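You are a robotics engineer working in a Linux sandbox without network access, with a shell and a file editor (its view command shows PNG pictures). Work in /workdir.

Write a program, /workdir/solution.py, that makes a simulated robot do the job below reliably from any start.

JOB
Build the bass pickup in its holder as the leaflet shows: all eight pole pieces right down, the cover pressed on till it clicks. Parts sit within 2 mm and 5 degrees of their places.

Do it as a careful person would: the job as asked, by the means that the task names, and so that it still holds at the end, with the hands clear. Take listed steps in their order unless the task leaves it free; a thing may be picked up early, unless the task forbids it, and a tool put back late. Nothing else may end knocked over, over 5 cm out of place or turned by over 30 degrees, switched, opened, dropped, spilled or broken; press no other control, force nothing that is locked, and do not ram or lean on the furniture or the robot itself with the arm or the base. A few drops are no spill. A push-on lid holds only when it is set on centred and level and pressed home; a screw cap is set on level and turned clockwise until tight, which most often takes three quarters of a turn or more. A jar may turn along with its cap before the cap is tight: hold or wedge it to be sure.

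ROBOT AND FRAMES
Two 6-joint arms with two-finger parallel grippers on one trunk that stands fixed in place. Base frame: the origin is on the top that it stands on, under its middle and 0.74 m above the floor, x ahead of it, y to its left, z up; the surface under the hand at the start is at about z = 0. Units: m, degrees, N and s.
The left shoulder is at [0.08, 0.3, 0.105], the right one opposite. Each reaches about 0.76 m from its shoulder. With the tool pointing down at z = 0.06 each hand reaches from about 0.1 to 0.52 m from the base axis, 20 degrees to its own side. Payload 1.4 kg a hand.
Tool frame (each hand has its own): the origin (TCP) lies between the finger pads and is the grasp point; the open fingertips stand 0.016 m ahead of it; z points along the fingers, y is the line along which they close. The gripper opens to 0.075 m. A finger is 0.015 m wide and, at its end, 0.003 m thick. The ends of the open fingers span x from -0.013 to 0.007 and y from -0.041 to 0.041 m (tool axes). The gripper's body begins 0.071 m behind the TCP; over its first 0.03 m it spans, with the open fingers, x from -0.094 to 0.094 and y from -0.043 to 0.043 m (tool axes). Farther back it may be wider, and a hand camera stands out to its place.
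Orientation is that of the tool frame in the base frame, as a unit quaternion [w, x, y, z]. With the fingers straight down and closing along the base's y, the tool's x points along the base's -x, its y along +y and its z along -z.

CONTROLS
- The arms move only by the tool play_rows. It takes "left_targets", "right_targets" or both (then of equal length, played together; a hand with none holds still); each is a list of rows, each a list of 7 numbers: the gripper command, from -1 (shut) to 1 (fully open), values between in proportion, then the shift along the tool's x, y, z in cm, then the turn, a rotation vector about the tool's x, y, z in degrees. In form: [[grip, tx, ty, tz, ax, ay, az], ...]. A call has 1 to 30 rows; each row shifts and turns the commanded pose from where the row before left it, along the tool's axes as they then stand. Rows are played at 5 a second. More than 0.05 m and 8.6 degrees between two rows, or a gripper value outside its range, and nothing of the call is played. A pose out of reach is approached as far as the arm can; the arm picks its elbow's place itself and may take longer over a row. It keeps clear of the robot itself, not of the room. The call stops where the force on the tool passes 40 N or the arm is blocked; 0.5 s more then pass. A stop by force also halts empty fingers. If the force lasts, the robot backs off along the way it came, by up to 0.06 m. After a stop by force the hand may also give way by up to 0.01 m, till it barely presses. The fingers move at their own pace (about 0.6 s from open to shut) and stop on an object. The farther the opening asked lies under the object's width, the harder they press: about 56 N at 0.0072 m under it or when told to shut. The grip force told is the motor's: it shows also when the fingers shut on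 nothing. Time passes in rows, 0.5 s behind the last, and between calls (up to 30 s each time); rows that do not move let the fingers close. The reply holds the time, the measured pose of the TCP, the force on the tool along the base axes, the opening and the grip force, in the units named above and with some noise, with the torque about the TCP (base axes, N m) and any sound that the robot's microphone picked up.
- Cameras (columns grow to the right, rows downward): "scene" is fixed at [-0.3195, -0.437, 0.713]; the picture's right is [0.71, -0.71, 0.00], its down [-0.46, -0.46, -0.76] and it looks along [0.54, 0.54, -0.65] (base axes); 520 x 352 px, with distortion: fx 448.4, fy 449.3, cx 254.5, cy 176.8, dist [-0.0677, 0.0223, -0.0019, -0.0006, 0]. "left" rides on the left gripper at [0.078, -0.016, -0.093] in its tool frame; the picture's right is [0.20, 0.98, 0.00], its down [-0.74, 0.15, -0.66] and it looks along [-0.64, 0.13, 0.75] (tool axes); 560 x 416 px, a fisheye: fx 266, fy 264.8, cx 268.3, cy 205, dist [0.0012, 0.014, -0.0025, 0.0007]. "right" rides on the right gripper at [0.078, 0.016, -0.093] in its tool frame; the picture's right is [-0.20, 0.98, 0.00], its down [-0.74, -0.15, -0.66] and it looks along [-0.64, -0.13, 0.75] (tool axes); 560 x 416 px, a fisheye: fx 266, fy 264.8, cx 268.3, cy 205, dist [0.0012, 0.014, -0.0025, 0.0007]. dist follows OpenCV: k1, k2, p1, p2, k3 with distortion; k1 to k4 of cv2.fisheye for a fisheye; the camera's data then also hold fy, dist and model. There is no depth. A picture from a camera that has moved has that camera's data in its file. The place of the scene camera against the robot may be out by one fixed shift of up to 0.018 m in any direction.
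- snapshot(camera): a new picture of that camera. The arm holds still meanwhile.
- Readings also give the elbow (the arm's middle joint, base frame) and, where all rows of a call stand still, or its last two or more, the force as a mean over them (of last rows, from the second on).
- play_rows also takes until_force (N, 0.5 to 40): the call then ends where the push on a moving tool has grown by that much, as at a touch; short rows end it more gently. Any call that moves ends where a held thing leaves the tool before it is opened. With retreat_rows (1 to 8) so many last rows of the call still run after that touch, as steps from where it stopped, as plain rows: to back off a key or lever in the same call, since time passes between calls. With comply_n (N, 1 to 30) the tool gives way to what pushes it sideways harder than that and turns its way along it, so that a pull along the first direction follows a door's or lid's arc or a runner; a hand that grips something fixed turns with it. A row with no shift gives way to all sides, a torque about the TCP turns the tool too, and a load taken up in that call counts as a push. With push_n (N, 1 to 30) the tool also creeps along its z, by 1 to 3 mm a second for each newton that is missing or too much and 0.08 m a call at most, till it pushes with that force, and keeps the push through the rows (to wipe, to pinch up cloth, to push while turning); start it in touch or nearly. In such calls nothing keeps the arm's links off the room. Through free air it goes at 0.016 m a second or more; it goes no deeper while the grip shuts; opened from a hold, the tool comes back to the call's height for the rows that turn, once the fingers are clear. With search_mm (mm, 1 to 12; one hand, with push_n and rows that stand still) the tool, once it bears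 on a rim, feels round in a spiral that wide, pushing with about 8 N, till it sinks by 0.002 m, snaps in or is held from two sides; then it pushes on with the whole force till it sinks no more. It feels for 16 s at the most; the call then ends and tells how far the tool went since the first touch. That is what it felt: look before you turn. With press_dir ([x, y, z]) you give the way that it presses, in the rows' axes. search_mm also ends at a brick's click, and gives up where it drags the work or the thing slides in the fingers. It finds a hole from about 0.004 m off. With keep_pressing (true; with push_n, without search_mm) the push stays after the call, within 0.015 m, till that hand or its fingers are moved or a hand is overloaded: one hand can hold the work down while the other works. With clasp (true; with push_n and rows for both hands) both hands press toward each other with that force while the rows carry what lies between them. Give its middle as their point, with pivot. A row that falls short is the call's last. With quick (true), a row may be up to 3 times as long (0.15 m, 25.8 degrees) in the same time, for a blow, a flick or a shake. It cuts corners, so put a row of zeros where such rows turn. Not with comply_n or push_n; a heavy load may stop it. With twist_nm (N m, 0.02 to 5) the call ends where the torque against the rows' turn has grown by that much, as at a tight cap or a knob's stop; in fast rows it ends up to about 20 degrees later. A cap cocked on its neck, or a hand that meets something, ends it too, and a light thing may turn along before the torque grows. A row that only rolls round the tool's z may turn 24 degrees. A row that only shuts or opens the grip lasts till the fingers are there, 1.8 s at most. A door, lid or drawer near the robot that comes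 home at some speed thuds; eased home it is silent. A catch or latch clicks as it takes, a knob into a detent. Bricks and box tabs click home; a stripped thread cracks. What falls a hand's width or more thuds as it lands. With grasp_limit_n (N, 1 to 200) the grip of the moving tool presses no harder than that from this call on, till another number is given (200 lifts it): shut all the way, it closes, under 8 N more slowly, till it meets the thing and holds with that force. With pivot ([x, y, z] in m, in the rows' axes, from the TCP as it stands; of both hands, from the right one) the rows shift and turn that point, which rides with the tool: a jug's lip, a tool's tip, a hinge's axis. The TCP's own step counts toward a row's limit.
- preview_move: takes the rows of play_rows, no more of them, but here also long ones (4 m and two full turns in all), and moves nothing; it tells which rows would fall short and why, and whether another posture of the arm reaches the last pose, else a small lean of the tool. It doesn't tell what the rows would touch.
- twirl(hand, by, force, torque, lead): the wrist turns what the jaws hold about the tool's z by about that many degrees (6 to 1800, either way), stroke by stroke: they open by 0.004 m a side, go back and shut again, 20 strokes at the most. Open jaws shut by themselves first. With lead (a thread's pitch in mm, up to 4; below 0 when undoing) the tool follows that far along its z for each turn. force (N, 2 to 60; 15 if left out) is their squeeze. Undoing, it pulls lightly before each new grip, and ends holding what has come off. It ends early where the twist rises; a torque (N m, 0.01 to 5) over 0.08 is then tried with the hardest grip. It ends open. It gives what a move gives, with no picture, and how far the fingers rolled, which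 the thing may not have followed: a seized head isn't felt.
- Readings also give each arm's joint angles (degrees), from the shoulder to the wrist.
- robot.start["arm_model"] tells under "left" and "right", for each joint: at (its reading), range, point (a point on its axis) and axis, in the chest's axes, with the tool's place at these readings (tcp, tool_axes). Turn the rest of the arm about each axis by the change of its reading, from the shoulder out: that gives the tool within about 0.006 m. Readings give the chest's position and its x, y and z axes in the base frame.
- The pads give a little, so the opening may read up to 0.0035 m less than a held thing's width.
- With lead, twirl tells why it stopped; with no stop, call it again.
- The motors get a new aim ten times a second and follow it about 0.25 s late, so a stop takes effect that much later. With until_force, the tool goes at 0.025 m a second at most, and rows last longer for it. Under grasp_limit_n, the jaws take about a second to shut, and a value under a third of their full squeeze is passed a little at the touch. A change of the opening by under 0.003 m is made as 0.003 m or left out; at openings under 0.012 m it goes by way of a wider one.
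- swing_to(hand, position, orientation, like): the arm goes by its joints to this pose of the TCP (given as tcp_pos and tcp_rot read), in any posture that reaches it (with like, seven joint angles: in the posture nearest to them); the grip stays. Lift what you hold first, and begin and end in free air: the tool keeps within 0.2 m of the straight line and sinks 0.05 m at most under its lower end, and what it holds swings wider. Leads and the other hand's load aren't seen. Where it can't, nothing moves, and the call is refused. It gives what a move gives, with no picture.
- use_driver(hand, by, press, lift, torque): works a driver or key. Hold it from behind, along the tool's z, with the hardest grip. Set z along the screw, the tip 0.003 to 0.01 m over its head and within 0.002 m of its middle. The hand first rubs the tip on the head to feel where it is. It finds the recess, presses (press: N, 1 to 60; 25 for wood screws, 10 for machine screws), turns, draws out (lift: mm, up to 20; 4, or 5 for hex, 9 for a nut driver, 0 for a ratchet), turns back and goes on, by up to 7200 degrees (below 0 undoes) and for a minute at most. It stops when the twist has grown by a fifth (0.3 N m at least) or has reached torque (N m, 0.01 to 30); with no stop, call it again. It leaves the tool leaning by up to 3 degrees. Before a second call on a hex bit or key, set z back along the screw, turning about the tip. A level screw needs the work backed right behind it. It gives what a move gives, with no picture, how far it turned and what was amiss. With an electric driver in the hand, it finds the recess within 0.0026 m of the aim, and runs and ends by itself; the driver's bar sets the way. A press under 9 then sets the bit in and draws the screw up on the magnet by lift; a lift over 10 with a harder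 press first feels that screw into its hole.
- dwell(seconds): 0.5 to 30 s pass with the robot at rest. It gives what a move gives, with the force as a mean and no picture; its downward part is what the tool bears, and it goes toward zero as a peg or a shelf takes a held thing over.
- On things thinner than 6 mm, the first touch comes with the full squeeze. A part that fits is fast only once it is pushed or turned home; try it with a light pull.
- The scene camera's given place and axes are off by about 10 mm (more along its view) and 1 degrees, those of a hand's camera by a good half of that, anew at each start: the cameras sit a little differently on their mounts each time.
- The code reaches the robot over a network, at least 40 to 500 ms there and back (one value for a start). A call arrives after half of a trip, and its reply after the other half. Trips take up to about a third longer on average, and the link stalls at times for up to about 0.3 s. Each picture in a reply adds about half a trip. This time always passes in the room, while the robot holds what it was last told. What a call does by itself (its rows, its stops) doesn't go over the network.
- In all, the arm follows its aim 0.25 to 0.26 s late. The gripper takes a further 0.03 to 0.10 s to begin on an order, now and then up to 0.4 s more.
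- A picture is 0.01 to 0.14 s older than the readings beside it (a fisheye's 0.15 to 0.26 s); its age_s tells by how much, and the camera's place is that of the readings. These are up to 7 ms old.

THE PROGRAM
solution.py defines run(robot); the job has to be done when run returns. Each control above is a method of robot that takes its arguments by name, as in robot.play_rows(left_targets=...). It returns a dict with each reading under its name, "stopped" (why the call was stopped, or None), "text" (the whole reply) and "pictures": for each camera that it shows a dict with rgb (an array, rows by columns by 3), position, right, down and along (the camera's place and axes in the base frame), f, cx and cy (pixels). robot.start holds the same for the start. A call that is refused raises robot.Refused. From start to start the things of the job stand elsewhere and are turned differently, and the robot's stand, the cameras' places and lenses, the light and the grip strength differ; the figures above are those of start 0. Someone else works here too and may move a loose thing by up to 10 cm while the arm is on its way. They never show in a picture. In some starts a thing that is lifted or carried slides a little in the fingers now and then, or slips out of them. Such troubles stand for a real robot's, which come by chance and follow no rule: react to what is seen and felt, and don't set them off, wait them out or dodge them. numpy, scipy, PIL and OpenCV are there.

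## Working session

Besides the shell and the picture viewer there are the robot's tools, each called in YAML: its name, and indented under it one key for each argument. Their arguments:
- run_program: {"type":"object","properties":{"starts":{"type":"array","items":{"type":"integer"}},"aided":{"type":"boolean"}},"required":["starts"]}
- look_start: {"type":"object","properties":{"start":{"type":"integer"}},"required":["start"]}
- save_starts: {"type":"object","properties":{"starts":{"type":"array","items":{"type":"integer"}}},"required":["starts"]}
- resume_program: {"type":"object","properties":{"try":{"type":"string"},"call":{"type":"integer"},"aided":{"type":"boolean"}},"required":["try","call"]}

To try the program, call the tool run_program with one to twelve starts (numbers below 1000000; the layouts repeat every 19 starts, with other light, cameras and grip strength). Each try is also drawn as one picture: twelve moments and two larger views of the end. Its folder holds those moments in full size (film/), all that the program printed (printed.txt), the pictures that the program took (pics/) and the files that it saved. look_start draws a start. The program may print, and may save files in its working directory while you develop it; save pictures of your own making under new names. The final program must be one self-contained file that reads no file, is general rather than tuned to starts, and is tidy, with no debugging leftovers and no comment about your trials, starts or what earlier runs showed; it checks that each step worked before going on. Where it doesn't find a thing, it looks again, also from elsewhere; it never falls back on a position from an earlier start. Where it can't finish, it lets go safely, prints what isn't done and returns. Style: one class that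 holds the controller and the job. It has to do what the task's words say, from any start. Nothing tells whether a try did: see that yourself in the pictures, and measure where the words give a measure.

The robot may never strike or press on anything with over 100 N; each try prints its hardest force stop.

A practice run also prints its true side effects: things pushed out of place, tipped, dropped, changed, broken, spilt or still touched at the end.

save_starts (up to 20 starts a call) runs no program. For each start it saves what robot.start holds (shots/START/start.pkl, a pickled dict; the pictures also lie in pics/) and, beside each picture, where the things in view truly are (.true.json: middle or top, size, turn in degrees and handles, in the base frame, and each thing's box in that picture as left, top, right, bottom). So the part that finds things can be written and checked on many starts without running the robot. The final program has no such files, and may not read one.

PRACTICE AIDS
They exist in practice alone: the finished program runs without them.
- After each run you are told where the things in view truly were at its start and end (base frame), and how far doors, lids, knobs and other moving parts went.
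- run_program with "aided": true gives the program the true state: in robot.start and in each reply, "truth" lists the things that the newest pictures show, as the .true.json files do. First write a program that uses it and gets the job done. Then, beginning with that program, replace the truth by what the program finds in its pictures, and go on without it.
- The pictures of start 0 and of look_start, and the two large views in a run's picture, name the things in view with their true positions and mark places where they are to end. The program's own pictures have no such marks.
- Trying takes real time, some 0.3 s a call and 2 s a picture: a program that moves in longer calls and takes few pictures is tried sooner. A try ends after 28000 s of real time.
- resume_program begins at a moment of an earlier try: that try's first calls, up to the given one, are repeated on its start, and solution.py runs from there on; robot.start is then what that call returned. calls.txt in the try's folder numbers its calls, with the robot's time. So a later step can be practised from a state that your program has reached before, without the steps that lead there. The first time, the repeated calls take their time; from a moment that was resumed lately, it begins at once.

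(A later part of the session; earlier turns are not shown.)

```bash
cd /workdir && cat src/b_see.py
```

```text
class PickupBuilder:
    """The controller and the job."""

    def __init__(self, robot):
        self.robot = robot
        self.state, self.cov = np.zeros(0), np.zeros((0, 0))
        self.things, self.leaflet, self.heard = [], None, ""
        self.bare_table, self.paper_border = np.zeros((2, *GROUND.shape[:2]), bool)
        self.last_place, self.rest, self.failed_grips = np.array([0.3, 0, 0]), None, []
        self.arms = [self.new_arm("left", 1), self.new_arm("right", -1)]
        self.read(robot.start)
        for arm in self.arms:
            as_read = forward(arm.base, arm.joints)
            arm.mount = inverse(as_read) @ camera_pose(robot.start["pictures"][arm.name])
            # In its starting posture a hand's place is read about right, though its turn is not.
            self.state[arm.slots] = ARM_MEAN
            self.fuse(lambda state: self.tool(arm, state), arm.slots,
                      Record(pose=as_read, information=np.diag(spread(1.5, 1e3) ** -2), pull=np.zeros(6)))

    def new_arm(self, name, side):
        return Record(name=name, side=side, base=np.array([0.06, 0.3 * side, 0.105]), slots=self.new_slots(ARM_SPREAD),
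                      joints=None, command=None, aim=None, flank=np.zeros(6), friction=FRICTION.copy(), grip=1.0,
                      held=None, mount_known=False, parked=True)

    # ------------------------------------------------------------ the filter

    def new_slots(self, deviations):
        old = len(self.state)
        self.state = np.r_[self.state, np.zeros(len(deviations))]
        self.cov = np.pad(self.cov, (0, len(deviations)))
        self.cov[old:, old:] = np.diag(deviations ** 2)
        return np.arange(old, len(self.state))

    def set_pose(self, thing, pose, deviations, arm=None):
        """Starts a thing's estimate afresh, in the table's frame or in an arm's tool frame."""
        thing.origin, thing.arm = pose, arm
        self.state[thing.slots] = self.cov[thing.slots, :] = self.cov[:, thing.slots] = 0
        self.cov[thing.slots, thing.slots] = deviations ** 2

    def add_thing(self, name, pose):
        thing = Record(name=name, kind=KINDS[name], slots=self.new_slots(np.zeros(6)), seat=None, sightings=0)
        self.set_pose(thing, pose, spread((40, 40, 0.15), (0.15, 0.15, 0.01 if name == "pole" else 20)))
        self.things.append(thing)
        return thing

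    def rebase(self, thing, arm, spin=0.0):
        """Carries a thing's estimate over into an arm's tool frame or (None) back into the table's."""
        def model(state):
            pose = self.own_pose(thing, state) @ level(0, 0, 0, spin)
            return inverse(self.tool(arm, state)) @ pose if arm else self.tool(thing.arm, state) @ pose
        slots = np.r_[(arm or thing.arm).slots, thing.slots]
        pose, slope = self.linearise(model, slots, self.state)
        self.cov[thing.slots, :] = slope @ self.cov[slots, :]
        self.cov[:, thing.slots] = self.cov[:, slots] @ slope.T
        self.state[thing.slots] = 0
        (arm or thing.arm).held = thing if arm else None
        thing.origin, thing.arm = pose, arm

    def pin(self, thing, pose, deviations, parent=None):
        """Tells the filter that a thing has this pose in its frame, or on a parent thing."""
        def model(state):
            return (inverse(self.own_pose(parent, state)) if parent else np.eye(4)) @ self.own_pose(thing, state)
        self.fuse(model, np.r_[parent.slots, thing.slots] if parent else thing.slots,
                  Record(pose=pose, information=np.diag(deviations ** -2), pull=np.zeros(6)))

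    def loosen(self, thing, deviations):
        """Allows for a thing having shifted."""
        self.cov[thing.slots, thing.slots] += deviations ** 2

    def named(self, name):
        return [thing for thing in self.things if thing.name == name]

    def note_joints(self, arm, joints):
        """Takes over new joint readings; an error learnt at one place fades as the joint moves on."""
        flank = arm.flank if arm.command is None else np.tanh((arm.command - joints) / (0.25 * DEG))
        if arm.joints is not None:
            keep = np.exp(-abs(joints - arm.joints) / (12 * DEG) - 0.1 * abs(flank - arm.flank) - 0.005)
            slots = arm.slots[DRIFT]
            self.state[slots] *= keep
            self.cov[slots, :] *= keep[:, None]
            self.cov[:, slots] *= keep
            self.cov[slots, slots] += (1 - keep ** 2) * DRIFT_SIZE ** 2
        arm.joints, arm.flank, arm.load = joints, flank, gravity_load(arm.base, joints)

    def read(self, reply):
        for arm in self.arms:
            a = np.array(reply[arm.name + "_joint angles"])
            joints = np.array([-arm.side * a[0], a[1], a[3] - 90, a[4] - 90, arm.side * (a[5] - 90), arm.side * a[6]]) * DEG
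            # The tool's place is told more finely than the angles are.
            motion = jacobian(arm.base, joints)[:3]
            miss = reply[arm.name + "_tcp_pos"] - forward(arm.base, joints)[:3, 3]
            self.note_joints(arm, joints + motion.T @ np.linalg.solve(motion @ motion.T + 0.027 * np.eye(3), miss))
            arm.opening = reply[arm.name + "_gripper_width"]
            arm.force = np.array(reply[arm.name + "_contact_force"])

    def joint_error(self, arm, state, flank, load):
        """True joint angles less their readings."""
        own = state[arm.slots]
        return own[OFFSET] + own[DRIFT] - own[PLAY] * flank + own[SAG] * load

    def foot(self, arm, state):
        """How the whole arm stands against the table."""
        return frame(arm.base) @ from_twist(state[arm.slots[FOOT]]) @ frame(-arm.base)

    def tool(self, arm, state=None):
        """Where the tool truly is."""
        state = self.state if state is None else state
        joints = arm.joints + self.joint_error(arm, state, arm.flank, arm.load)
        return self.foot(arm, state) @ forward(arm.base, joints) @ from_twist(state[arm.slots[PALM]])

    def mount(self, arm, state=None):
        return arm.mount @ from_twist((self.state if state is None else state)[arm.slots[MOUNT]])

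    def camera(self, arm):
        return self.tool(arm) @ self.mount(arm)

    def own_pose(self, thing, state=None):
        """A thing's pose on the table or, if it is held, in the tool frame."""
        return thing.origin @ from_twist((self.state if state is None else state)[thing.slots])

    def pose(self, thing):
        return self.tool(thing.arm) @ self.own_pose(thing) if thing.arm else self.own_pose(thing)

    def view_model(self, arm, thing):
        """The pose of a thing (None: of the tool) in an arm's camera as a function of the state."""
        def model(state):
            pose = inverse(self.mount(arm, state))
            if thing and not thing.arm:
                pose = pose @ inverse(self.tool(arm, state))
            return pose @ self.own_pose(thing, state) if thing else pose
        slots = arm.slots if thing and not thing.arm else arm.slots[MOUNT]
        return model, np.r_[slots, thing.slots] if thing else slots

    @staticmethod
    def linearise(model, slots, state):
        pose = model(state)
        back, columns = inverse(pose), []
        for slot in slots:
            nudged = state.copy()
            nudged[slot] += 1e-6
            change = back @ model(nudged)
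            columns.append((*change[:3, 3], change[2, 1], change[0, 2], change[1, 0]))
        return pose, np.array(columns).T * 1e6

    def expect(self, arm, thing):
        """Expected pose in the camera, and its covariance."""
        model, slots = self.view_model(arm, thing)
        pose, slope = self.linearise(model, slots, self.state)
        return pose, slope @ self.cov[np.ix_(slots, slots)] @ slope.T + np.diag(spread(0.15, 0.15) ** 2)

    def fuse(self, model, slots, fit):
        """Iterated Kalman update with a fitted pose."""
        soften = np.linalg.inv(np.eye(6) + fit.information * spread(0.1, 0.12) ** 2)
        information, start = soften @ fit.information, self.state
        for _ in range(3):
            pose, slope = self.linearise(model, slots, self.state)
            miss = to_twist(inverse(pose) @ fit.pose)
            cross = self.cov[:, slots] @ slope.T
            gain = cross @ np.linalg.inv(np.eye(6) + information @ slope @ cross[slots])
            self.state = start + gain @ (information @ (miss + slope @ (self.state - start)[slots]) + soften @ fit.pull)
            if np.linalg.norm(miss[:3]) < 3 * MM and np.linalg.norm(miss[3:]) < 1.5 * DEG:
                break
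        self.cov -= gain @ information @ cross.T
        self.cov = (self.cov + self.cov.T) / 2

    # ------------------------------------------------------------ seeing

    def look(self, arm):
        """Takes a picture and brings all estimates up to date; returns the things seen."""
        return self.study(arm, self.robot.snapshot(camera=arm.name)["pictures"][arm.name])

    def study(self, arm, picture):
        # The camera's place is told less truly than the tool's; it only shows whether the arm has crept on.
        joints = backward(arm.base, camera_pose(picture) @ inverse(arm.mount))
        if joints is not None and abs(joints - arm.joints).max() > 0.55 * DEG:
            self.note_joints(arm, joints)
        rgb = np.asarray(picture["rgb"], np.float32)
        shot = Record(arm=arm, lens=picture, rgb=rgb, light=136 * (rgb / 200) ** 2.2, fits={}, absent=set())
        if arm.opening > 0.018 and not arm.held:
            self.see_fingers(shot)
        shot.clear = self.clear_pixels(shot)
        shot.tint = self.tint(shot)
        self.track_all(shot)
        for name, sort in KINDS.items():
            known = self.named(name)
            if len(known) < sort.count or name == "pole" or any(self.is_overdue(shot, thing) for thing in known):
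                for fit in self.detect(shot, name):
                    self.take_in(shot, name, fit)
        self.note_leaflet(shot)
        lost = [thing for thing in self.things if id(thing) in shot.absent and self.is_overdue(shot, thing)]
        dbg('study', self, shot, lost)
        for thing in lost:
            self.lose(thing)
        return shot

    def see_fingers(self, shot):
        """The fingers' outline tells where the camera sits on the hand."""
        arm, edges = shot.arm, finger_edges(shot.arm.opening)
        pose, prior = self.expect(arm, None)
        if not arm.mount_known:
            image = cv2.GaussianBlur(np.log(shot.light @ -DARK.astype(np.float32) + 3), (0, 0), 2.5)
            slopes = np.dstack([cv2.Sobel(image, -1, 1, 0), cv2.Sobel(image, -1, 0, 1)])
            shifts = np.mgrid[-10:11, -8:9, -10:11].reshape(3, -1).T * 1.5 * MM
            pixels = project(shot.lens, moved(pose, edges[:, POINT] + shifts[:, None]))
            merit = (pick_pixels(slopes, pixels) * edge_pixels(shot.lens, pose, edges)[2]).sum(2).clip(-1, 1).sum(1)
            pose, prior = pose @ frame(shifts[merit.argmax()]), np.diag(spread(2, 0.6) ** 2)
        fit = fit_edges(shot, pose, edges, prior)
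        dbg('fingers', self, shot, fit)
        if fit.match > 0.6:
            self.fuse(*self.view_model(arm, None), fit)
            arm.mount_known = True

    def clear_pixels(self, shot):
        """Pixels that neither the lens's rim nor the hand covers."""
        lens, arm = shot.lens, shot.arm
        clear = np.zeros(shot.rgb.shape[:2], np.uint8)
        cv2.circle(clear, (round(lens["cx"]), round(lens["cy"])), round(1.08 * lens["f"]), 1, -1)
        hulls = [np.array([(x, y, z) for x in (-94, 12) for y in (-50, 50) for z in (-59, -100)])]
        gap = arm.held.kind.size[1] + 0.0005 if arm.held else arm.opening / 2
        for mirror in (1, -1):
            for part in ([*FINGER_OUTER[:2], *FINGER_INNER[:3], (7.2, 0, -11.5)],
                         [*FINGER_OUTER[1:], *FINGER_INNER[2:], (7.2, 0, -11.5), (8, 28, -60), (8, 0, -60), (-75, 3, -60)]):
                hulls.append((np.array(part) + (0, gap / MM, 0)) * (1, mirror, 1))
        for hull in hulls:
            points = np.linspace(hull[:, None], hull[None], 6).reshape(-1, 3) * MM
            pixels = project(lens, moved(inverse(self.mount(arm)), points))
            cv2.fillConvexPoly(clear, cv2.convexHull(pixels.round().astype(np.int32)), 0)
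        return cv2.erode(clear, np.ones((5, 5), np.uint8), borderValue=0)

    def top_view(self, shot, image, z, cell, half):
        """An image as seen from above on the plane at height z: grid points, values, and which are in view."""
        camera = self.camera(shot.arm)
        middle = camera[:2, 3] + camera[:2, 2] * 0.5 * half
        steps = np.arange(-half, half, cell)
        points = np.dstack([*np.meshgrid(middle[0] + steps, middle[1] + steps, indexing="ij"), np.full((len(steps),) * 2, z)])
        return points, *self.sample(shot, image, points)

    def sample(self, shot, image, points):
        pixels = project(shot.lens, moved(inverse(self.camera(shot.arm)), points))
        return pick_pixels(image, pixels), pick_pixels(shot.clear, pixels, cv2.INTER_NEAREST) > 0

    def tint(self, shot):
        """Log colours against the table's, which is the common cool colour below the hand."""
        logs = np.log(cv2.GaussianBlur(shot.rgb, (0, 0), 0.7) + 8)
        _, values, seen = self.top_view(shot, logs, 0, 0.004, 0.25)
        values = values[seen]
        warmth = values[:, 0] - values[:, 2]
        return logs - np.median(values[warmth < np.percentile(warmth, 5) + 0.15], axis=0)

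    def visible_edges(self, shot, name, pose, thing=None):
        """The samples of a model that the camera can see, and their share of all that face it."""
        eye, sort = inverse(pose)[:3, 3], KINDS[name]
        edges = np.vstack([sort.edges, *[post_edges(eye, *post) for post in sort.posts]])
        facing = np.sign(((eye - edges[:, POINT]) * edges[:, OUTWARD]).sum(1))
        keep = (edges[:, SIDE] == 0) | (edges[:, SIDE] == facing)
        for bounds in sort.boxes:
            keep &= ~hidden(edges[:, POINT], eye, bounds)
        edges = edges[keep]
        points = moved(pose, edges[:, POINT])
        keep = pick_pixels(shot.clear, project(shot.lens, points)[None], cv2.INTER_NEAREST)[0] > 0
        if keep.any():
            camera = self.camera(shot.arm)
            for other in self.things:
                if other is not thing and (thing or other.name != name):
                    to_other = inverse(self.pose(other)) @ camera
                    a, b, height = other.kind.size
                    for bounds in [np.array([(-a, -b, 0), (a, b, height)]), *other.kind.boxes]:
                        keep &= ~hidden(moved(to_other, points), to_other[:3, 3], bounds)
        return edges[keep], keep.mean()

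    def in_view(self, shot, thing):
        """Share of a thing's edges that the picture should show."""
        if thing.arm not in (None, shot.arm):
            return 0
        pose = inverse(self.camera(shot.arm)) @ self.pose(thing)
        if np.linalg.norm(pose[:3, 3]) > (POLE_RANGE if thing.name == "pole" else 0.38):
            return 0
        return self.visible_edges(shot, thing.name, pose, thing)[1]

    def is_overdue(self, shot, thing):
        """A loose thing that should show plainly, but was not seen."""
        return (id(thing) not in shot.fits and not thing.arm and thing.seat is None
                and self.in_view(shot, thing) > 0.75)

    def track_all(self, shot):
        for thing in sorted(self.things, key=lambda thing: -thing.kind.size[0]):
            if id(thing) not in shot.fits and self.in_view(shot, thing) > (0.1 if thing.arm else 0.2):
                pose, prior = self.expect(shot.arm, thing)
                if thing.arm:
                    self.track_held(shot, thing, pose, prior)
                elif np.trace(prior[:3, :3]) < ((3 if thing.name == "pole" else 8) * MM) ** 2:
                    self.track(shot, thing, pose, prior)

    def track(self, shot, thing, pose, prior):
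        edges = self.visible_edges(shot, thing.name, pose, thing)[0]
        fit = fit_edges(shot, pose, edges, 2 * prior)
        if fit.match < 0.6 and not thing.seat:
            wider = fit_edges(shot, pose, edges, 2 * prior + np.diag(spread((1, 1, 0.5), (0.5, 0.5, 1)) ** 2))
            fit = wider if wider.match > fit.match + 0.05 else fit
        surprising = surprise(pose, prior, fit) > 16
        fit.surprise = surprise(pose, prior, fit)  #D
        dbg('track', self, shot, thing, fit)
        if thing.seat or thing.name == "holder":
            if fit.match > (0.8 if surprising else 0.5):
                if surprising and not thing.seat:
                    self.cov[shot.arm.slots[DRIFT], shot.arm.slots[DRIFT]] += (2 * DRIFT_SIZE) ** 2
                self.accept(shot, thing, fit)
            return
        # Steel hardly stands out in the hand's shadow; a weak match will do if it lies where it is expected.
        enough = 0.6 if surprising or np.linalg.norm(fit.pose[:3, 3] - pose[:3, 3]) > 0.002 else 0.36
        shifted_lengthwise = thing.name != "pole" and ends_found(fit, thing.kind.size[0]).min() < 0
        if fit.match > enough and not shifted_lengthwise:
            if surprising:
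                self.loosen(thing, spread((10, 10, 0), (0, 0, 5)))
            self.accept(shot, thing, fit)
        elif fit.match < 0.36:
            shot.absent.add(id(thing))

    def slides(self, thing):
        """The twists of a held part as it slides a millimetre forward or down, or swings by a degree about the pinch."""
        pinch = moved(inverse(self.own_pose(thing)), PINCH)
        return np.array([spread((1, 0, 0), 0), spread((0, 0, -1), 0), np.r_[np.cross(pinch, (0, 1, 0)), 0, 1, 0] * DEG])

    def slide_doubt(self, thing, amounts):
        twists = self.slides(thing) * np.array(amounts)[:, None]
        return twists.T @ twists

    def allow_slide(self, thing, amounts):
        self.cov[np.ix_(thing.slots, thing.slots)] += self.slide_doubt(thing, amounts)

    def track_held(self, shot, thing, pose, prior):
        """A held part lies in the hand's shadow, so its colours are not relied on, and it may have slid or swung."""
        def fit_from(start, doubt):
            edges = self.visible_edges(shot, thing.name, start, thing)[0]
            edges[:, COLOUR] = ANY
            return fit_edges(shot, start, edges, doubt) if len(edges) > 5 else Record(match=0)
        fit, swing = fit_from(pose, 2 * prior), 1.5 if thing.name == "pole" else 10
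        slid = fit.match > 0.8 and surprise(pose, prior, fit) > 12
        if fit.match < 0.85:
            doubt = prior + self.slide_doubt(thing, (0.7, 1, min(swing, 2)))
            slides = [(0, drop, angle) for drop in (0, 2.5, 5, 7.5) for angle in (0, -4, 4, -8, 8) if abs(angle) < swing]
            best = max((fit_from(pose @ from_twist(slide @ self.slides(thing)), doubt) for slide in slides), key=lambda other: other.match)
            dbg('held', self, thing, fit, best, pose)
            if best.match > max(fit.match + 0.15, 0.5):
                fit, slid = best, True
        if slid:
            dbg('say', 'slide allowed', thing.name, surprise(pose, prior, fit), to_twist(inverse(pose) @ fit.pose) / spread(1, 1))
            self.allow_slide(thing, (1, 10, swing))
        if fit.match > 0.36:
            fit.surprise = surprise(pose, prior, fit)  #D
            dbg('track', self, shot, thing, fit)
            self.accept(shot, thing, fit)

    def accept(self, shot, thing, fit):
        self.fuse(*self.view_model(shot.arm, thing), fit)
        shot.fits[id(thing)] = fit
        thing.sightings += 1

    def detect(self, shot, name):
        """Searches the whole picture for things of a kind; yields their fits."""
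        if name == "pole":
            yield from self.detect_poles(shot)
            return
        sort, cell = KINDS[name], 0.0025
        for rest in sort.rests:
            points, tint, seen = self.top_view(shot, shot.tint, rest + sort.size[2], cell, 0.28)
            image = ((2 * colour_map(tint, sort.colour) - 1) * seen).astype(np.float32)
            yaws = np.arange(0, 180, 7.5) * DEG
            answers = np.array([cv2.filter2D(image, -1, footprint_kernel(name, yaw, cell), borderType=cv2.BORDER_CONSTANT)
                                for yaw in yaws])
            best = answers.max(0)
            for _ in range(sort.count + 2):
                i, j = np.unravel_index(best.argmax(), best.shape)
                if best[i, j] < 0.9:
                    break
                guess = level(*points[i, j, :2], rest, yaws[answers[:, i, j].argmax()])
                score = best[i, j]  #D
                best[np.linalg.norm(points - points[i, j], axis=2) < 0.02 + sort.size[1]] = 0
                fit = self.verify(shot, name, guess)
                dbg('detect', self, shot, name, guess, score, fit)
                if fit and fit.match > 0.7 and ends_found(fit, sort.size[0]).sum() >= (1 if sort.colour == "wood" else 2):
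                    fit.rest = rest
                    yield fit

    def detect_poles(self, shot):
        """A standing pole's top is redder than the table, and bluer than the block."""
        cell, guesses, camera = 0.00125, [], self.camera(shot.arm)
        points, tint, seen = self.top_view(shot, shot.tint, 0.021, cell, 0.22)
        contrast = disc_contrast(1.5 * tint[..., 0] - 0.5 * tint[..., 2], cell)[0]
        on_table = disc_contrast(tint[..., 0] - tint[..., 2], cell)[1] < 0.3
        peaks = (contrast == cv2.dilate(contrast, np.ones((11, 11)))) & (contrast > 0.1) & on_table & seen
        guesses += [frame((x, y, 0)) for x, y, _ in points[peaks][np.argsort(-contrast[peaks])][:20]]
        for block in self.named("block"):
            if id(block) in shot.fits:
                points, tint, seen = self.top_view(shot, shot.tint, 0.025, cell, 0.22)
                contrast = disc_contrast(tint[..., 2], cell)[0] * seen
                for hole in moved(self.pose(block), BLOCK_HOLES):
                    near = np.linalg.norm(points[..., :2] - hole[:2], axis=2) < 0.003
                    if near.any() and contrast[near].max() > 0.15:
                        guesses.append(frame(hole))
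        for guess in guesses:
            if np.linalg.norm(guess[:3, 3] - camera[:3, 3]) < POLE_RANGE and self.on_work_area(guess[:3, 3]):
                fit = self.verify(shot, "pole", guess)
                dbg('detect', self, shot, "pole", guess, 0, fit)
                if fit and fit.match > 0.6:
                    fit.rest = guess[2, 3]
                    yield fit

    def on_work_area(self, point):
        return (0.02 < point[0] < 0.56 and abs(point[1]) < 0.56 and np.hypot(*point[:2]) > 0.055
                and all(np.linalg.norm(point[:2] - arm.base[:2]) > 0.05 for arm in self.arms))

    def note_leaflet(self, shot):
        """Collects the places where the table lies bare, and those where it ends against pale paper."""
        tint, seen = self.sample(shot, shot.tint, GROUND)
        seen &= np.linalg.norm(GROUND - self.camera(shot.arm)[:3, 3], axis=2) < 0.38
        warmth, lightness = tint[..., 0] - tint[..., 2], tint.mean(-1)
        table, paper = seen & (warmth < 0.22), seen & (warmth > 0.22) & (warmth < 0.8) & (lightness > -0.35)
        for thing in self.things:
            paper &= (abs(moved(inverse(self.pose(thing)), GROUND)[..., :2]) > thing.kind.size[:2] + 0.015).any(2)
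        self.bare_table |= table & (warmth < 0.12) & (abs(lightness) < 0.4)
        self.paper_border[2:-1] |= table[:-3] & table[1:-2] & paper[2:-1] & paper[3:]
        self.leaflet = self.find_leaflet()

    def find_leaflet(self):
        """The leaflet's foot is the longest straight border; gives its middle, facing away, and half its length.

        Where its ends were not seen, it is taken to be as long as it may be."""
        depths, bins = np.arange(0.33, 0.66, 0.002), np.arange(-0.6, 0.6, 0.006)

        def tally(cells, yaw):
            return np.histogram2d(*(GROUND[cells] @ turn(2, yaw)).T[:2], (depths, bins))[0]
        best = (0,)
        for yaw in np.arange(-30, 30.1) * DEG:
            counts = tally(self.paper_border, yaw)
            lines = counts[:-2] + counts[1:-1] + counts[2:] > 0
            row = lines.sum(1).argmax()
            if lines[row].sum() > best[0]:
                best = lines[row].sum(), yaw, row, lines[row]
        if best[0] < 18:
            return None
        _, yaw, row, border = best
        bare_behind = tally(self.bare_table, yaw)[row + 5:row + 17].sum(0) > 5
        merit = np.convolve(np.where(bare_behind, -1, border), np.ones(round(LEAFLET_LENGTH / 0.006)), "valid")
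        first, last = bins[np.flatnonzero(merit >= merit.max() - 2)[[0, -1]]]
        middle = level(0, 0, 0, yaw) @ frame((depths[row], (first + last + LEAFLET_LENGTH) / 2, 0))
        return middle, (last - first + LEAFLET_LENGTH) / 2

    def verify(self, shot, name, guess):
        """Fits a model near a guessed pose; None if that place is taken or mostly out of view."""
        for thing in self.things:
            inside = abs(moved(inverse(self.pose(thing)), guess[:3, 3])[:2]) < thing.kind.size[:2] + 0.003
            in_block = thing.name == "block" and name == "pole" and guess[2, 3] > 0.002
            if inside.all() and not thing.arm and not in_block and (id(thing) in shot.fits or thing.seat is not None):
                return None
        doubt = spread((4, 4, 3), (2, 2, 5)) if not shot.fits else spread((4, 4, 1), (0.5, 0.5, 5))
        if name == "pole":
            doubt = np.minimum(doubt, spread((1, 1, 3), (2, 2, 0.1)))
        best = None
        for shift in (0,) if name == "pole" else (0, 0.007, -0.007, 0.014, -0.014):
            pose = inverse(self.camera(shot.arm)) @ guess @ frame((shift, 0, 0))
            for scale in (1, 0.5):
                edges, share = self.visible_edges(shot, name, pose)
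                if share < 0.6:
                    return best
                fit = fit_edges(shot, pose, edges, np.diag(doubt * scale) ** 2)
                pose = fit.pose
            if not best or fit.match > best.match:
                best = fit
            if best.match > 0.93 or best.match < 0.3:
                break
        return best

    def take_in(self, shot, name, fit):
        """Ties a find to the known thing that it agrees with, or else enters it as new."""
        unseen = [thing for thing in self.things
                  if thing.name == name and id(thing) not in shot.fits and not thing.arm and thing.seat is None]
        for thing in unseen:
            pose, prior = self.expect(shot.arm, thing)
            if pose[:3, 0] @ fit.pose[:3, 0] < 0:
                flip = np.array([-1, -1, 1, -1, -1, 1])
                fit.pose = fit.pose @ level(0, 0, 0, np.pi)
                fit.information, fit.pull = fit.information * np.outer(flip, flip), fit.pull * flip
            if name == "holder" or surprise(pose, prior + np.diag(spread(1.5, 1.5) ** 2), fit) < 16:
                break
        else:
            pose = self.camera(shot.arm) @ fit.pose
            if name != "pole" and len(self.named(name)) >= KINDS[name].count:
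                if not unseen:
                    return
                gone = min(unseen, key=lambda thing: np.linalg.norm(self.pose(thing)[:3, 3] - pose[:3, 3]))
                self.things = [thing for thing in self.things if thing is not gone]
            thing = self.add_thing(name, level(*pose[:2, 3], fit.rest, 0 if name == "pole" else yaw_of(pose)))
        self.accept(shot, thing, fit)
        self.track_all(shot)
```

```bash
cd /workdir && cat src/c_move.py
```

```text
    # ------------------------------------------------------------ moving

    def readings_for(self, arm, pose):
        """The joint readings at which the tool truly has this pose; None if it is out of reach."""
        palm = from_twist(self.state[arm.slots[PALM]])
        joints = backward(arm.base, inverse(self.foot(arm, self.state)) @ pose @ inverse(palm))
        return None if joints is None else joints - self.joint_error(arm, self.state, np.zeros(6), arm.load)

    def tool_at(self, arm, joints):
        """Where the tool would truly be at other readings."""
        joints = joints + self.joint_error(arm, self.state, arm.flank, arm.load)
        return self.foot(arm, self.state) @ forward(arm.base, joints) @ from_twist(self.state[arm.slots[PALM]])

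    def swing(self, arm, joints):
        """Sets the commanded pose outright; the rows are reckoned from it."""
        pose = pose_to_ask(arm.base, joints)
        position, rotation = pose[:3, 3].round(4), Rotation.from_matrix(pose[:3, :3]).as_quat().round(4)
        reply = self.robot.swing_to(hand=arm.name, position=position.tolist(), orientation=np.roll(rotation, 1).tolist())
        arm.command, arm.aim = joints.copy(), frame(position, Rotation.from_quat(rotation).as_matrix())
        self.read(reply)

    def play(self, arm, commands, rest=0, **options):
        """Leads the joints' commands through the given ones, then rests for some rows."""
        rows = []
        for command in commands:
            whole = to_twist(inverse(arm.aim) @ pose_to_ask(arm.base, command))
            count = 1 + int(max(np.linalg.norm(whole[:3]) / 0.04, np.linalg.norm(whole[3:]) / (7.5 * DEG),
                                abs(command - arm.command).max() / (9 * DEG)))
            for joints in np.linspace(arm.command, command, count + 1)[1:]:
                # The robot takes two decimals of a row; what is cut off goes into the next one.
                rows.append((to_twist(inverse(arm.aim) @ pose_to_ask(arm.base, joints)) / ROW_UNITS).round(2))
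                arm.aim = arm.aim @ from_twist(rows[-1] * ROW_UNITS)
            arm.command = command.copy()
        rows = [[float(arm.grip), *row.tolist()] for row in rows + [np.zeros(6)] * rest]
        for first in range(0, len(rows), 30):
            reply = self.robot.play_rows(**{arm.name + "_targets": rows[first:first + 30]}, **options)
            self.read(reply)
            self.heard += reply["text"]
            dbg('played', self, arm, reply)
            cut_short = reply["stopped"] or "short" in reply["text"]
            if cut_short:
                self.regain(arm)
            if arm.held and not self.has_hold(arm, arm.held):
                self.lose(arm.held)
                raise InterruptedError("a part slipped out of the fingers")
            if cut_short:
                raise InterruptedError("a move was cut short")

    def regain(self, arm):
        """After a move that was cut short the commanded pose is unknown; backs off till it can be set anew."""
        for _ in range(4):
            try:
                return self.swing(arm, arm.joints)
            except self.robot.Refused:
                pose = forward(arm.base, arm.joints)
                away = np.r_[pose[:2, 3] / np.linalg.norm(pose[:2, 3]), 1] @ pose[:3, :3]
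                self.read(self.robot.play_rows(**{arm.name + "_targets": [[float(arm.grip), *away.tolist(), 0, 0, 0]]}))
        raise RuntimeError(f"the {arm.name} arm is stuck")

    def has_hold(self, arm, thing):
        return -0.004 < arm.opening - 2 * thing.kind.size[1] < 0.002

    @staticmethod
    def trail(arm, direction, joints=None):
        """How far the commands have to lead joints that move in these directions; the shoulder's friction grows with its load."""
        load = arm.load if joints is None else gravity_load(arm.base, joints)
        return np.where(direction < 0, -arm.friction[1], arm.friction[0]) * np.where(SHOULDER, 0.45 + 0.15 * abs(load), 1)

    @staticmethod
    def holding(arm):
        """Commands that keep the joints where they are."""
        return arm.joints + np.where(arm.flank < 0, -HOLD, HOLD)

    def land(self, arm, commands, target, direction):
        """Plays commands, lets the joints come to rest, takes the strain off and learns how far they trailed."""
        flank = np.where(commands[-1] < target, -1, 1)
        self.play(arm, [*commands, commands[-1], commands[-1], target + HOLD * flank])
        lag = ((target - arm.joints) * direction).clip(-0.3 * DEG, 0.3 * DEG)
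        arm.friction += 0.35 * lag * np.array([direction > 0, direction < 0])
        arm.friction = arm.friction.clip(0.6 * FRICTION, 1.5 * FRICTION)

    def glide(self, arm, path):
        """Follows a path of joint readings and slows down at its end."""
        path = np.array([arm.joints, *path])
        way = np.r_[0, np.cumsum(abs(np.diff(path, axis=0)).max(1) + 1e-9)]
        slow = way[-1] - np.array([4.5, 2.2, 0.9, 0.3, 0]) * DEG
        marks = np.r_[way[1:][way[1:] < slow[0] - DEG], slow[slow > 0]]
        path = np.array([np.interp(np.r_[0, marks], way, angles) for angles in path.T]).T
        lead, commands = arm.command - arm.joints, []
        for last, joints in zip(path, path[1:]):
            lead = np.where(abs(joints - last) > 0.02 * DEG, self.trail(arm, joints - last, joints), lead)
            if not commands:
                commands.append(last + 0.8 * lead)
            commands.append(joints + lead)
        ending = path[-1] - path[-5:][0]
        self.land(arm, commands, path[-1], np.sign(lead) * (ending * np.sign(lead) > 0.8 * DEG))

    def go_to(self, arm, joints):
        """A short, nearly straight move that ends with the shoulder going down."""
        count = 1 + int(np.linalg.norm(forward(arm.base, joints)[:3, 3] - forward(arm.base, arm.joints)[:3, 3]) / 0.012)
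        path = np.linspace(arm.joints, joints, count + 1)[1:]
        if joints[1] - arm.joints[1] < SHOULDER_STEP:
            path = np.vstack([path, joints])
            path[:-1, 1] = min(joints[1], arm.joints[1]) - SHOULDER_STEP
        self.glide(arm, path)

    def set_grip(self, arm, opening, **options):
        arm.grip = np.clip(2 * opening / FULL_OPENING - 1, -1, 1)
        self.play(arm, [], 1, **options)

    def lifted(self, arm, joints, height):
        """The posture with the tool at least that high; the hand leans outward where it has to."""
        pose = forward(arm.base, joints)
        if pose[2, 3] >= height:
            return joints
        for lean in np.arange(0, 40, 2) * DEG:
            tip = turn(2, joints[0]) @ turn(1, -lean) @ turn(2, -joints[0])
            higher = backward(arm.base, frame((*pose[:2, 3], height), tip @ pose[:3, :3]))
            if joint_margin(higher) > min(3.5 * DEG, joint_margin(joints) - DEG):
                return higher
        return joints

    def above(self, arm, pose, height):
        return self.lifted(arm, self.readings_for(arm, pose), pose[2, 3] + height)

    def upright_path(self, arm, joints, height):
        """From a posture straight up to a height."""
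        start = forward(arm.base, joints)[2, 3]
        return [self.lifted(arm, joints, z) for z in np.linspace(start, max(start, height), 2 + int(max(0, height - start) / 0.02))]

    def level_path(self, arm, stations):
        path = []
        for a, b in zip(stations, stations[1:]):
            count = 1 + int(max(abs(b - a).max() / (7 * DEG), abs(b - a)[:3].max() / (5 * DEG)))
            path += [self.lifted(arm, joints, TRAVEL_HEIGHT) for joints in np.linspace(a, b, count + 1)[1:]]
        return path

    def travel(self, arm, goal):
        """Takes an arm to the readings goal, after the other one has made way."""
        other = self.arms[arm.side > 0]
        if not other.parked:
            self.park(other)
        arm.parked = False
        self.cross(arm, goal)

    def cross(self, arm, goal):
        """Up, across and down, drawing the arm in where the way is not clear."""
        up, down = self.upright_path(arm, arm.joints, TRAVEL_HEIGHT), self.upright_path(arm, goal, TRAVEL_HEIGHT)[::-1]
        points, best = self.arm_points(arm, arm.opening, arm.held), (-np.inf,)
        for radius in (None, 0.32, 0.24):
            stations = [up[-1], down[0]]
            if radius:
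                drawn_in = backward(arm.base, hand_pose(arm.base + (radius, 0, 0), 0, 10 * DEG))
                stations[1:1] = [np.r_[joints[0], drawn_in[1:5], joints[5]] for joints in stations]
            path = self.level_path(arm, stations)
            room = min([self.room(moved(self.tool_at(arm, joints), points), [arm.held]) for joints in path[:-1]], default=1)
            if room > best[0]:
                best = room, path
            if room > 0.012:
                break
        dbg('cross', self, arm, best[0], radius)
        self.glide(arm, up[1:] + best[1] + down[1:])

    def park(self, arm):
        self.cross(arm, backward(arm.base, hand_pose((0.24, 0.41 * arm.side, 0.125), 30 * DEG * arm.side)))
        arm.parked = True

    def arm_points(self, arm, opening, held=None):
        points = hand_points(arm.side, opening)
        return np.vstack([points, moved(self.own_pose(held), body_points(held.name))]) if held else points

    def room(self, points, spared=()):
        """Least distance of some points from the robot, the leaflet and the things."""
        gaps = [robot_distance(points) - 0.003]
        if self.rest is not None:
            gaps.append(box_distance(moved(inverse(self.rest), points), np.array([REST_SIZE * (-1, -1, 0), REST_SIZE])))
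        if self.leaflet:
            pose, half = self.leaflet
            sheet = np.array([(0, -half, 0), (0.2, half, LEAFLET_HEIGHT / np.cos(LEAFLET_LEAN))])
            gaps.append(box_distance(moved(inverse(pose @ frame(axes=turn(1, LEAFLET_LEAN))), points), sheet) - 0.005)
        low = points[points[:, 2] < 0.075]
        for thing in self.things if len(low) else ():
            if not thing.arm and not any(thing is other for other in spared):
                local = moved(inverse(self.own_pose(thing)), low)
                a, b, height = thing.kind.size
                if thing.name == "pole":
                    local = np.c_[np.hypot(local[:, 0], local[:, 1]), np.zeros(len(low)), local[:, 2]]
                gaps += [box_distance(local, bounds) for bounds in [np.array([(-a, -b, 0), (a, b, height)]), *thing.kind.boxes]]
        return min(gaps)

    # ------------------------------------------------------------ fine moves
    # A joint jumps as it breaks loose, so small corrections are made with a run-up, by the few
    # joints that serve best.  The last millimetres downward are left to the shoulder alone.

    def over(self, arm, goal, gap):
        """Readings from which the shoulder, going down by gap, brings the tool to goal."""
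        joints = self.readings_for(arm, goal)
        if joint_margin(joints) < DEG:
            raise InterruptedError("a place is out of reach")
        return joints - SHOULDER * gap / np.linalg.norm(goal[:2, 3] - arm.base[:2] - 0.02 * turn(2, joints[0])[:2, 0])

    def height_over(self, arm, goal, point):
        return moved(self.tool(arm), point)[2] - moved(goal, point)[2]

    def on_arrival(self, arm, goal, point):
        """Readings at which the shoulder has brought a point of the tool to its height, and the miss there."""
        joints = arm.joints.copy()
        for _ in range(3):
            pose = self.tool_at(arm, joints)
            miss = np.r_[moved(goal, point) - moved(pose, point), to_twist(goal @ inverse(pose))[3:]]
            motion = jacobian(arm.base, joints)
            motion[:3] += np.cross(motion[3:].T, pose[:3, :3] @ point).T
            joints[1] += miss[2] / motion[2, 1]
        return joints, miss, motion

    def settle(self, arm, goal, point, tolerance, gap):
        """Lines the tool up at least gap over goal, till point and turn miss by about tolerance; gives the first miss."""
        misses = []
        for attempt in range(7):
            if self.height_over(arm, goal, point) < gap:
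                self.rise(arm, gap + 0.003 - self.height_over(arm, goal, point))
            _, miss, motion = self.on_arrival(arm, goal, point)
            dbg('settle', self, arm, attempt, miss, self.height_over(arm, goal, point))
            miss, motion = miss / tolerance, motion / tolerance[:, None]
            misses.append(np.linalg.norm(miss))
            if misses[-1] < 1 + 0.1 * attempt or attempt == 6:
                return misses[0]
            options = []
            free = [0, 2, 3, 4, 5] if arm.flank[2] > 0 or misses[-1] > 6 or attempt > 1 else [0, 3, 4, 5]
            for chosen in (list(some) for count in range(1, 6) for some in combinations(free, count)):
                step = np.zeros(6)
                step[chosen + [1]] = np.linalg.lstsq(motion[:, chosen + [1]], miss, rcond=None)[0]
                step[1] = 0
                scatter = np.sum((motion[[0, 1, 3, 4, 5]][:, chosen] * SCATTER[chosen]) ** 2)
                left = miss - motion @ step
                options.append((np.sum(np.delete(left - motion[:, 1] * left[2] / motion[2, 1], 2) ** 2) + scatter, step))
            self.nudge(arm, min(options, key=lambda option: option[0])[1])

    def nudge(self, arm, step):
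        """Turns some joints by a small step, arriving on the flank that they are on."""
        moving, target, hold, flank = step != 0, arm.joints + step, self.holding(arm), np.where(arm.flank < 0, -1, 1)
        back, start = moving & (step * flank < 0.7 * RUN_UP), target - RUN_UP * flank
        commands = [np.where(back, start + self.trail(arm, -flank), hold)] * 2 if back.any() else []
        commands += [np.where(moving, np.where(back, start, arm.joints) + 0.5 * self.trail(arm, flank), hold),
                     np.where(moving, target + self.trail(arm, flank), hold)]
        self.land(arm, commands, target, flank * moving)
        dbg('nudge', self, arm, step, target, flank)

    def shoulder_path(self, arm, angle):
        """Commands that take the shoulder alone to an angle."""
        lead = self.trail(arm, SHOULDER * (angle - arm.joints[1]))[1]
        count = 2 + int(abs(angle - arm.joints[1]) / ((0.7 if lead > 0 else 1.3) * DEG))
        return [np.where(SHOULDER, command, self.holding(arm)) for command in np.linspace(arm.joints[1] + 0.8 * lead, angle + lead, count)]

    def turn_shoulder(self, arm, angle):
        target = np.where(SHOULDER, angle, arm.joints)
        self.land(arm, self.shoulder_path(arm, angle), target, np.sign(target - arm.joints))

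    def lower(self, arm, goal, point, tolerance):
        """Goes down to goal by the shoulder; tells whether it got there."""
        beyond = 0
        for attempt in range(5):
            if attempt:
                self.rise(arm, 0)
            self.turn_shoulder(arm, self.on_arrival(arm, raised(goal, -beyond), point)[0][1])
            height = self.height_over(arm, goal, point)
            dbg('say', '     lower', height * 1000)
            if abs(height) < tolerance + 0.0002 * attempt:
                return True
            if height > 0.0035 and attempt:
                break
            beyond += 0.4 * np.clip(height, -0.002, 0.002)
        return False

    def touch(self, arm, goal, point):
        """Goes down by the shoulder till the tool bears lightly at goal."""
        self.play(arm, self.shoulder_path(arm, self.on_arrival(arm, raised(goal, -0.003), point)[0][1]), 1)

    def rise(self, arm, height):
        self.turn_shoulder(arm, arm.joints[1] - max(SHOULDER_STEP, -height / jacobian(arm.base, arm.joints)[2, 1]))

    def press(self, arm, point, force, travel=0.0):
        """Pushes straight down through a point of the tool, by leading each joint as far as its load asks."""
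        motion = jacobian(arm.base, arm.joints)
        motion[:3] += np.cross(motion[3:].T, forward(arm.base, arm.joints)[:3, :3] @ point).T
        descent = np.linalg.solve(motion, (0, 0, -1.0, 0, 0, 0))
        start = arm.joints + 0.8 * self.trail(arm, descent) * abs(np.tanh(descent / 0.5))
        end = start + descent * travel - motion[2] * force / STIFFNESS
        self.play(arm, np.linspace(start, end, 2 + int(force / 4 + travel / 0.004)), 2)

    def ease(self, arm):
        """Takes the push off."""
        self.play(arm, np.linspace(arm.command, self.holding(arm), 3)[1:])
```

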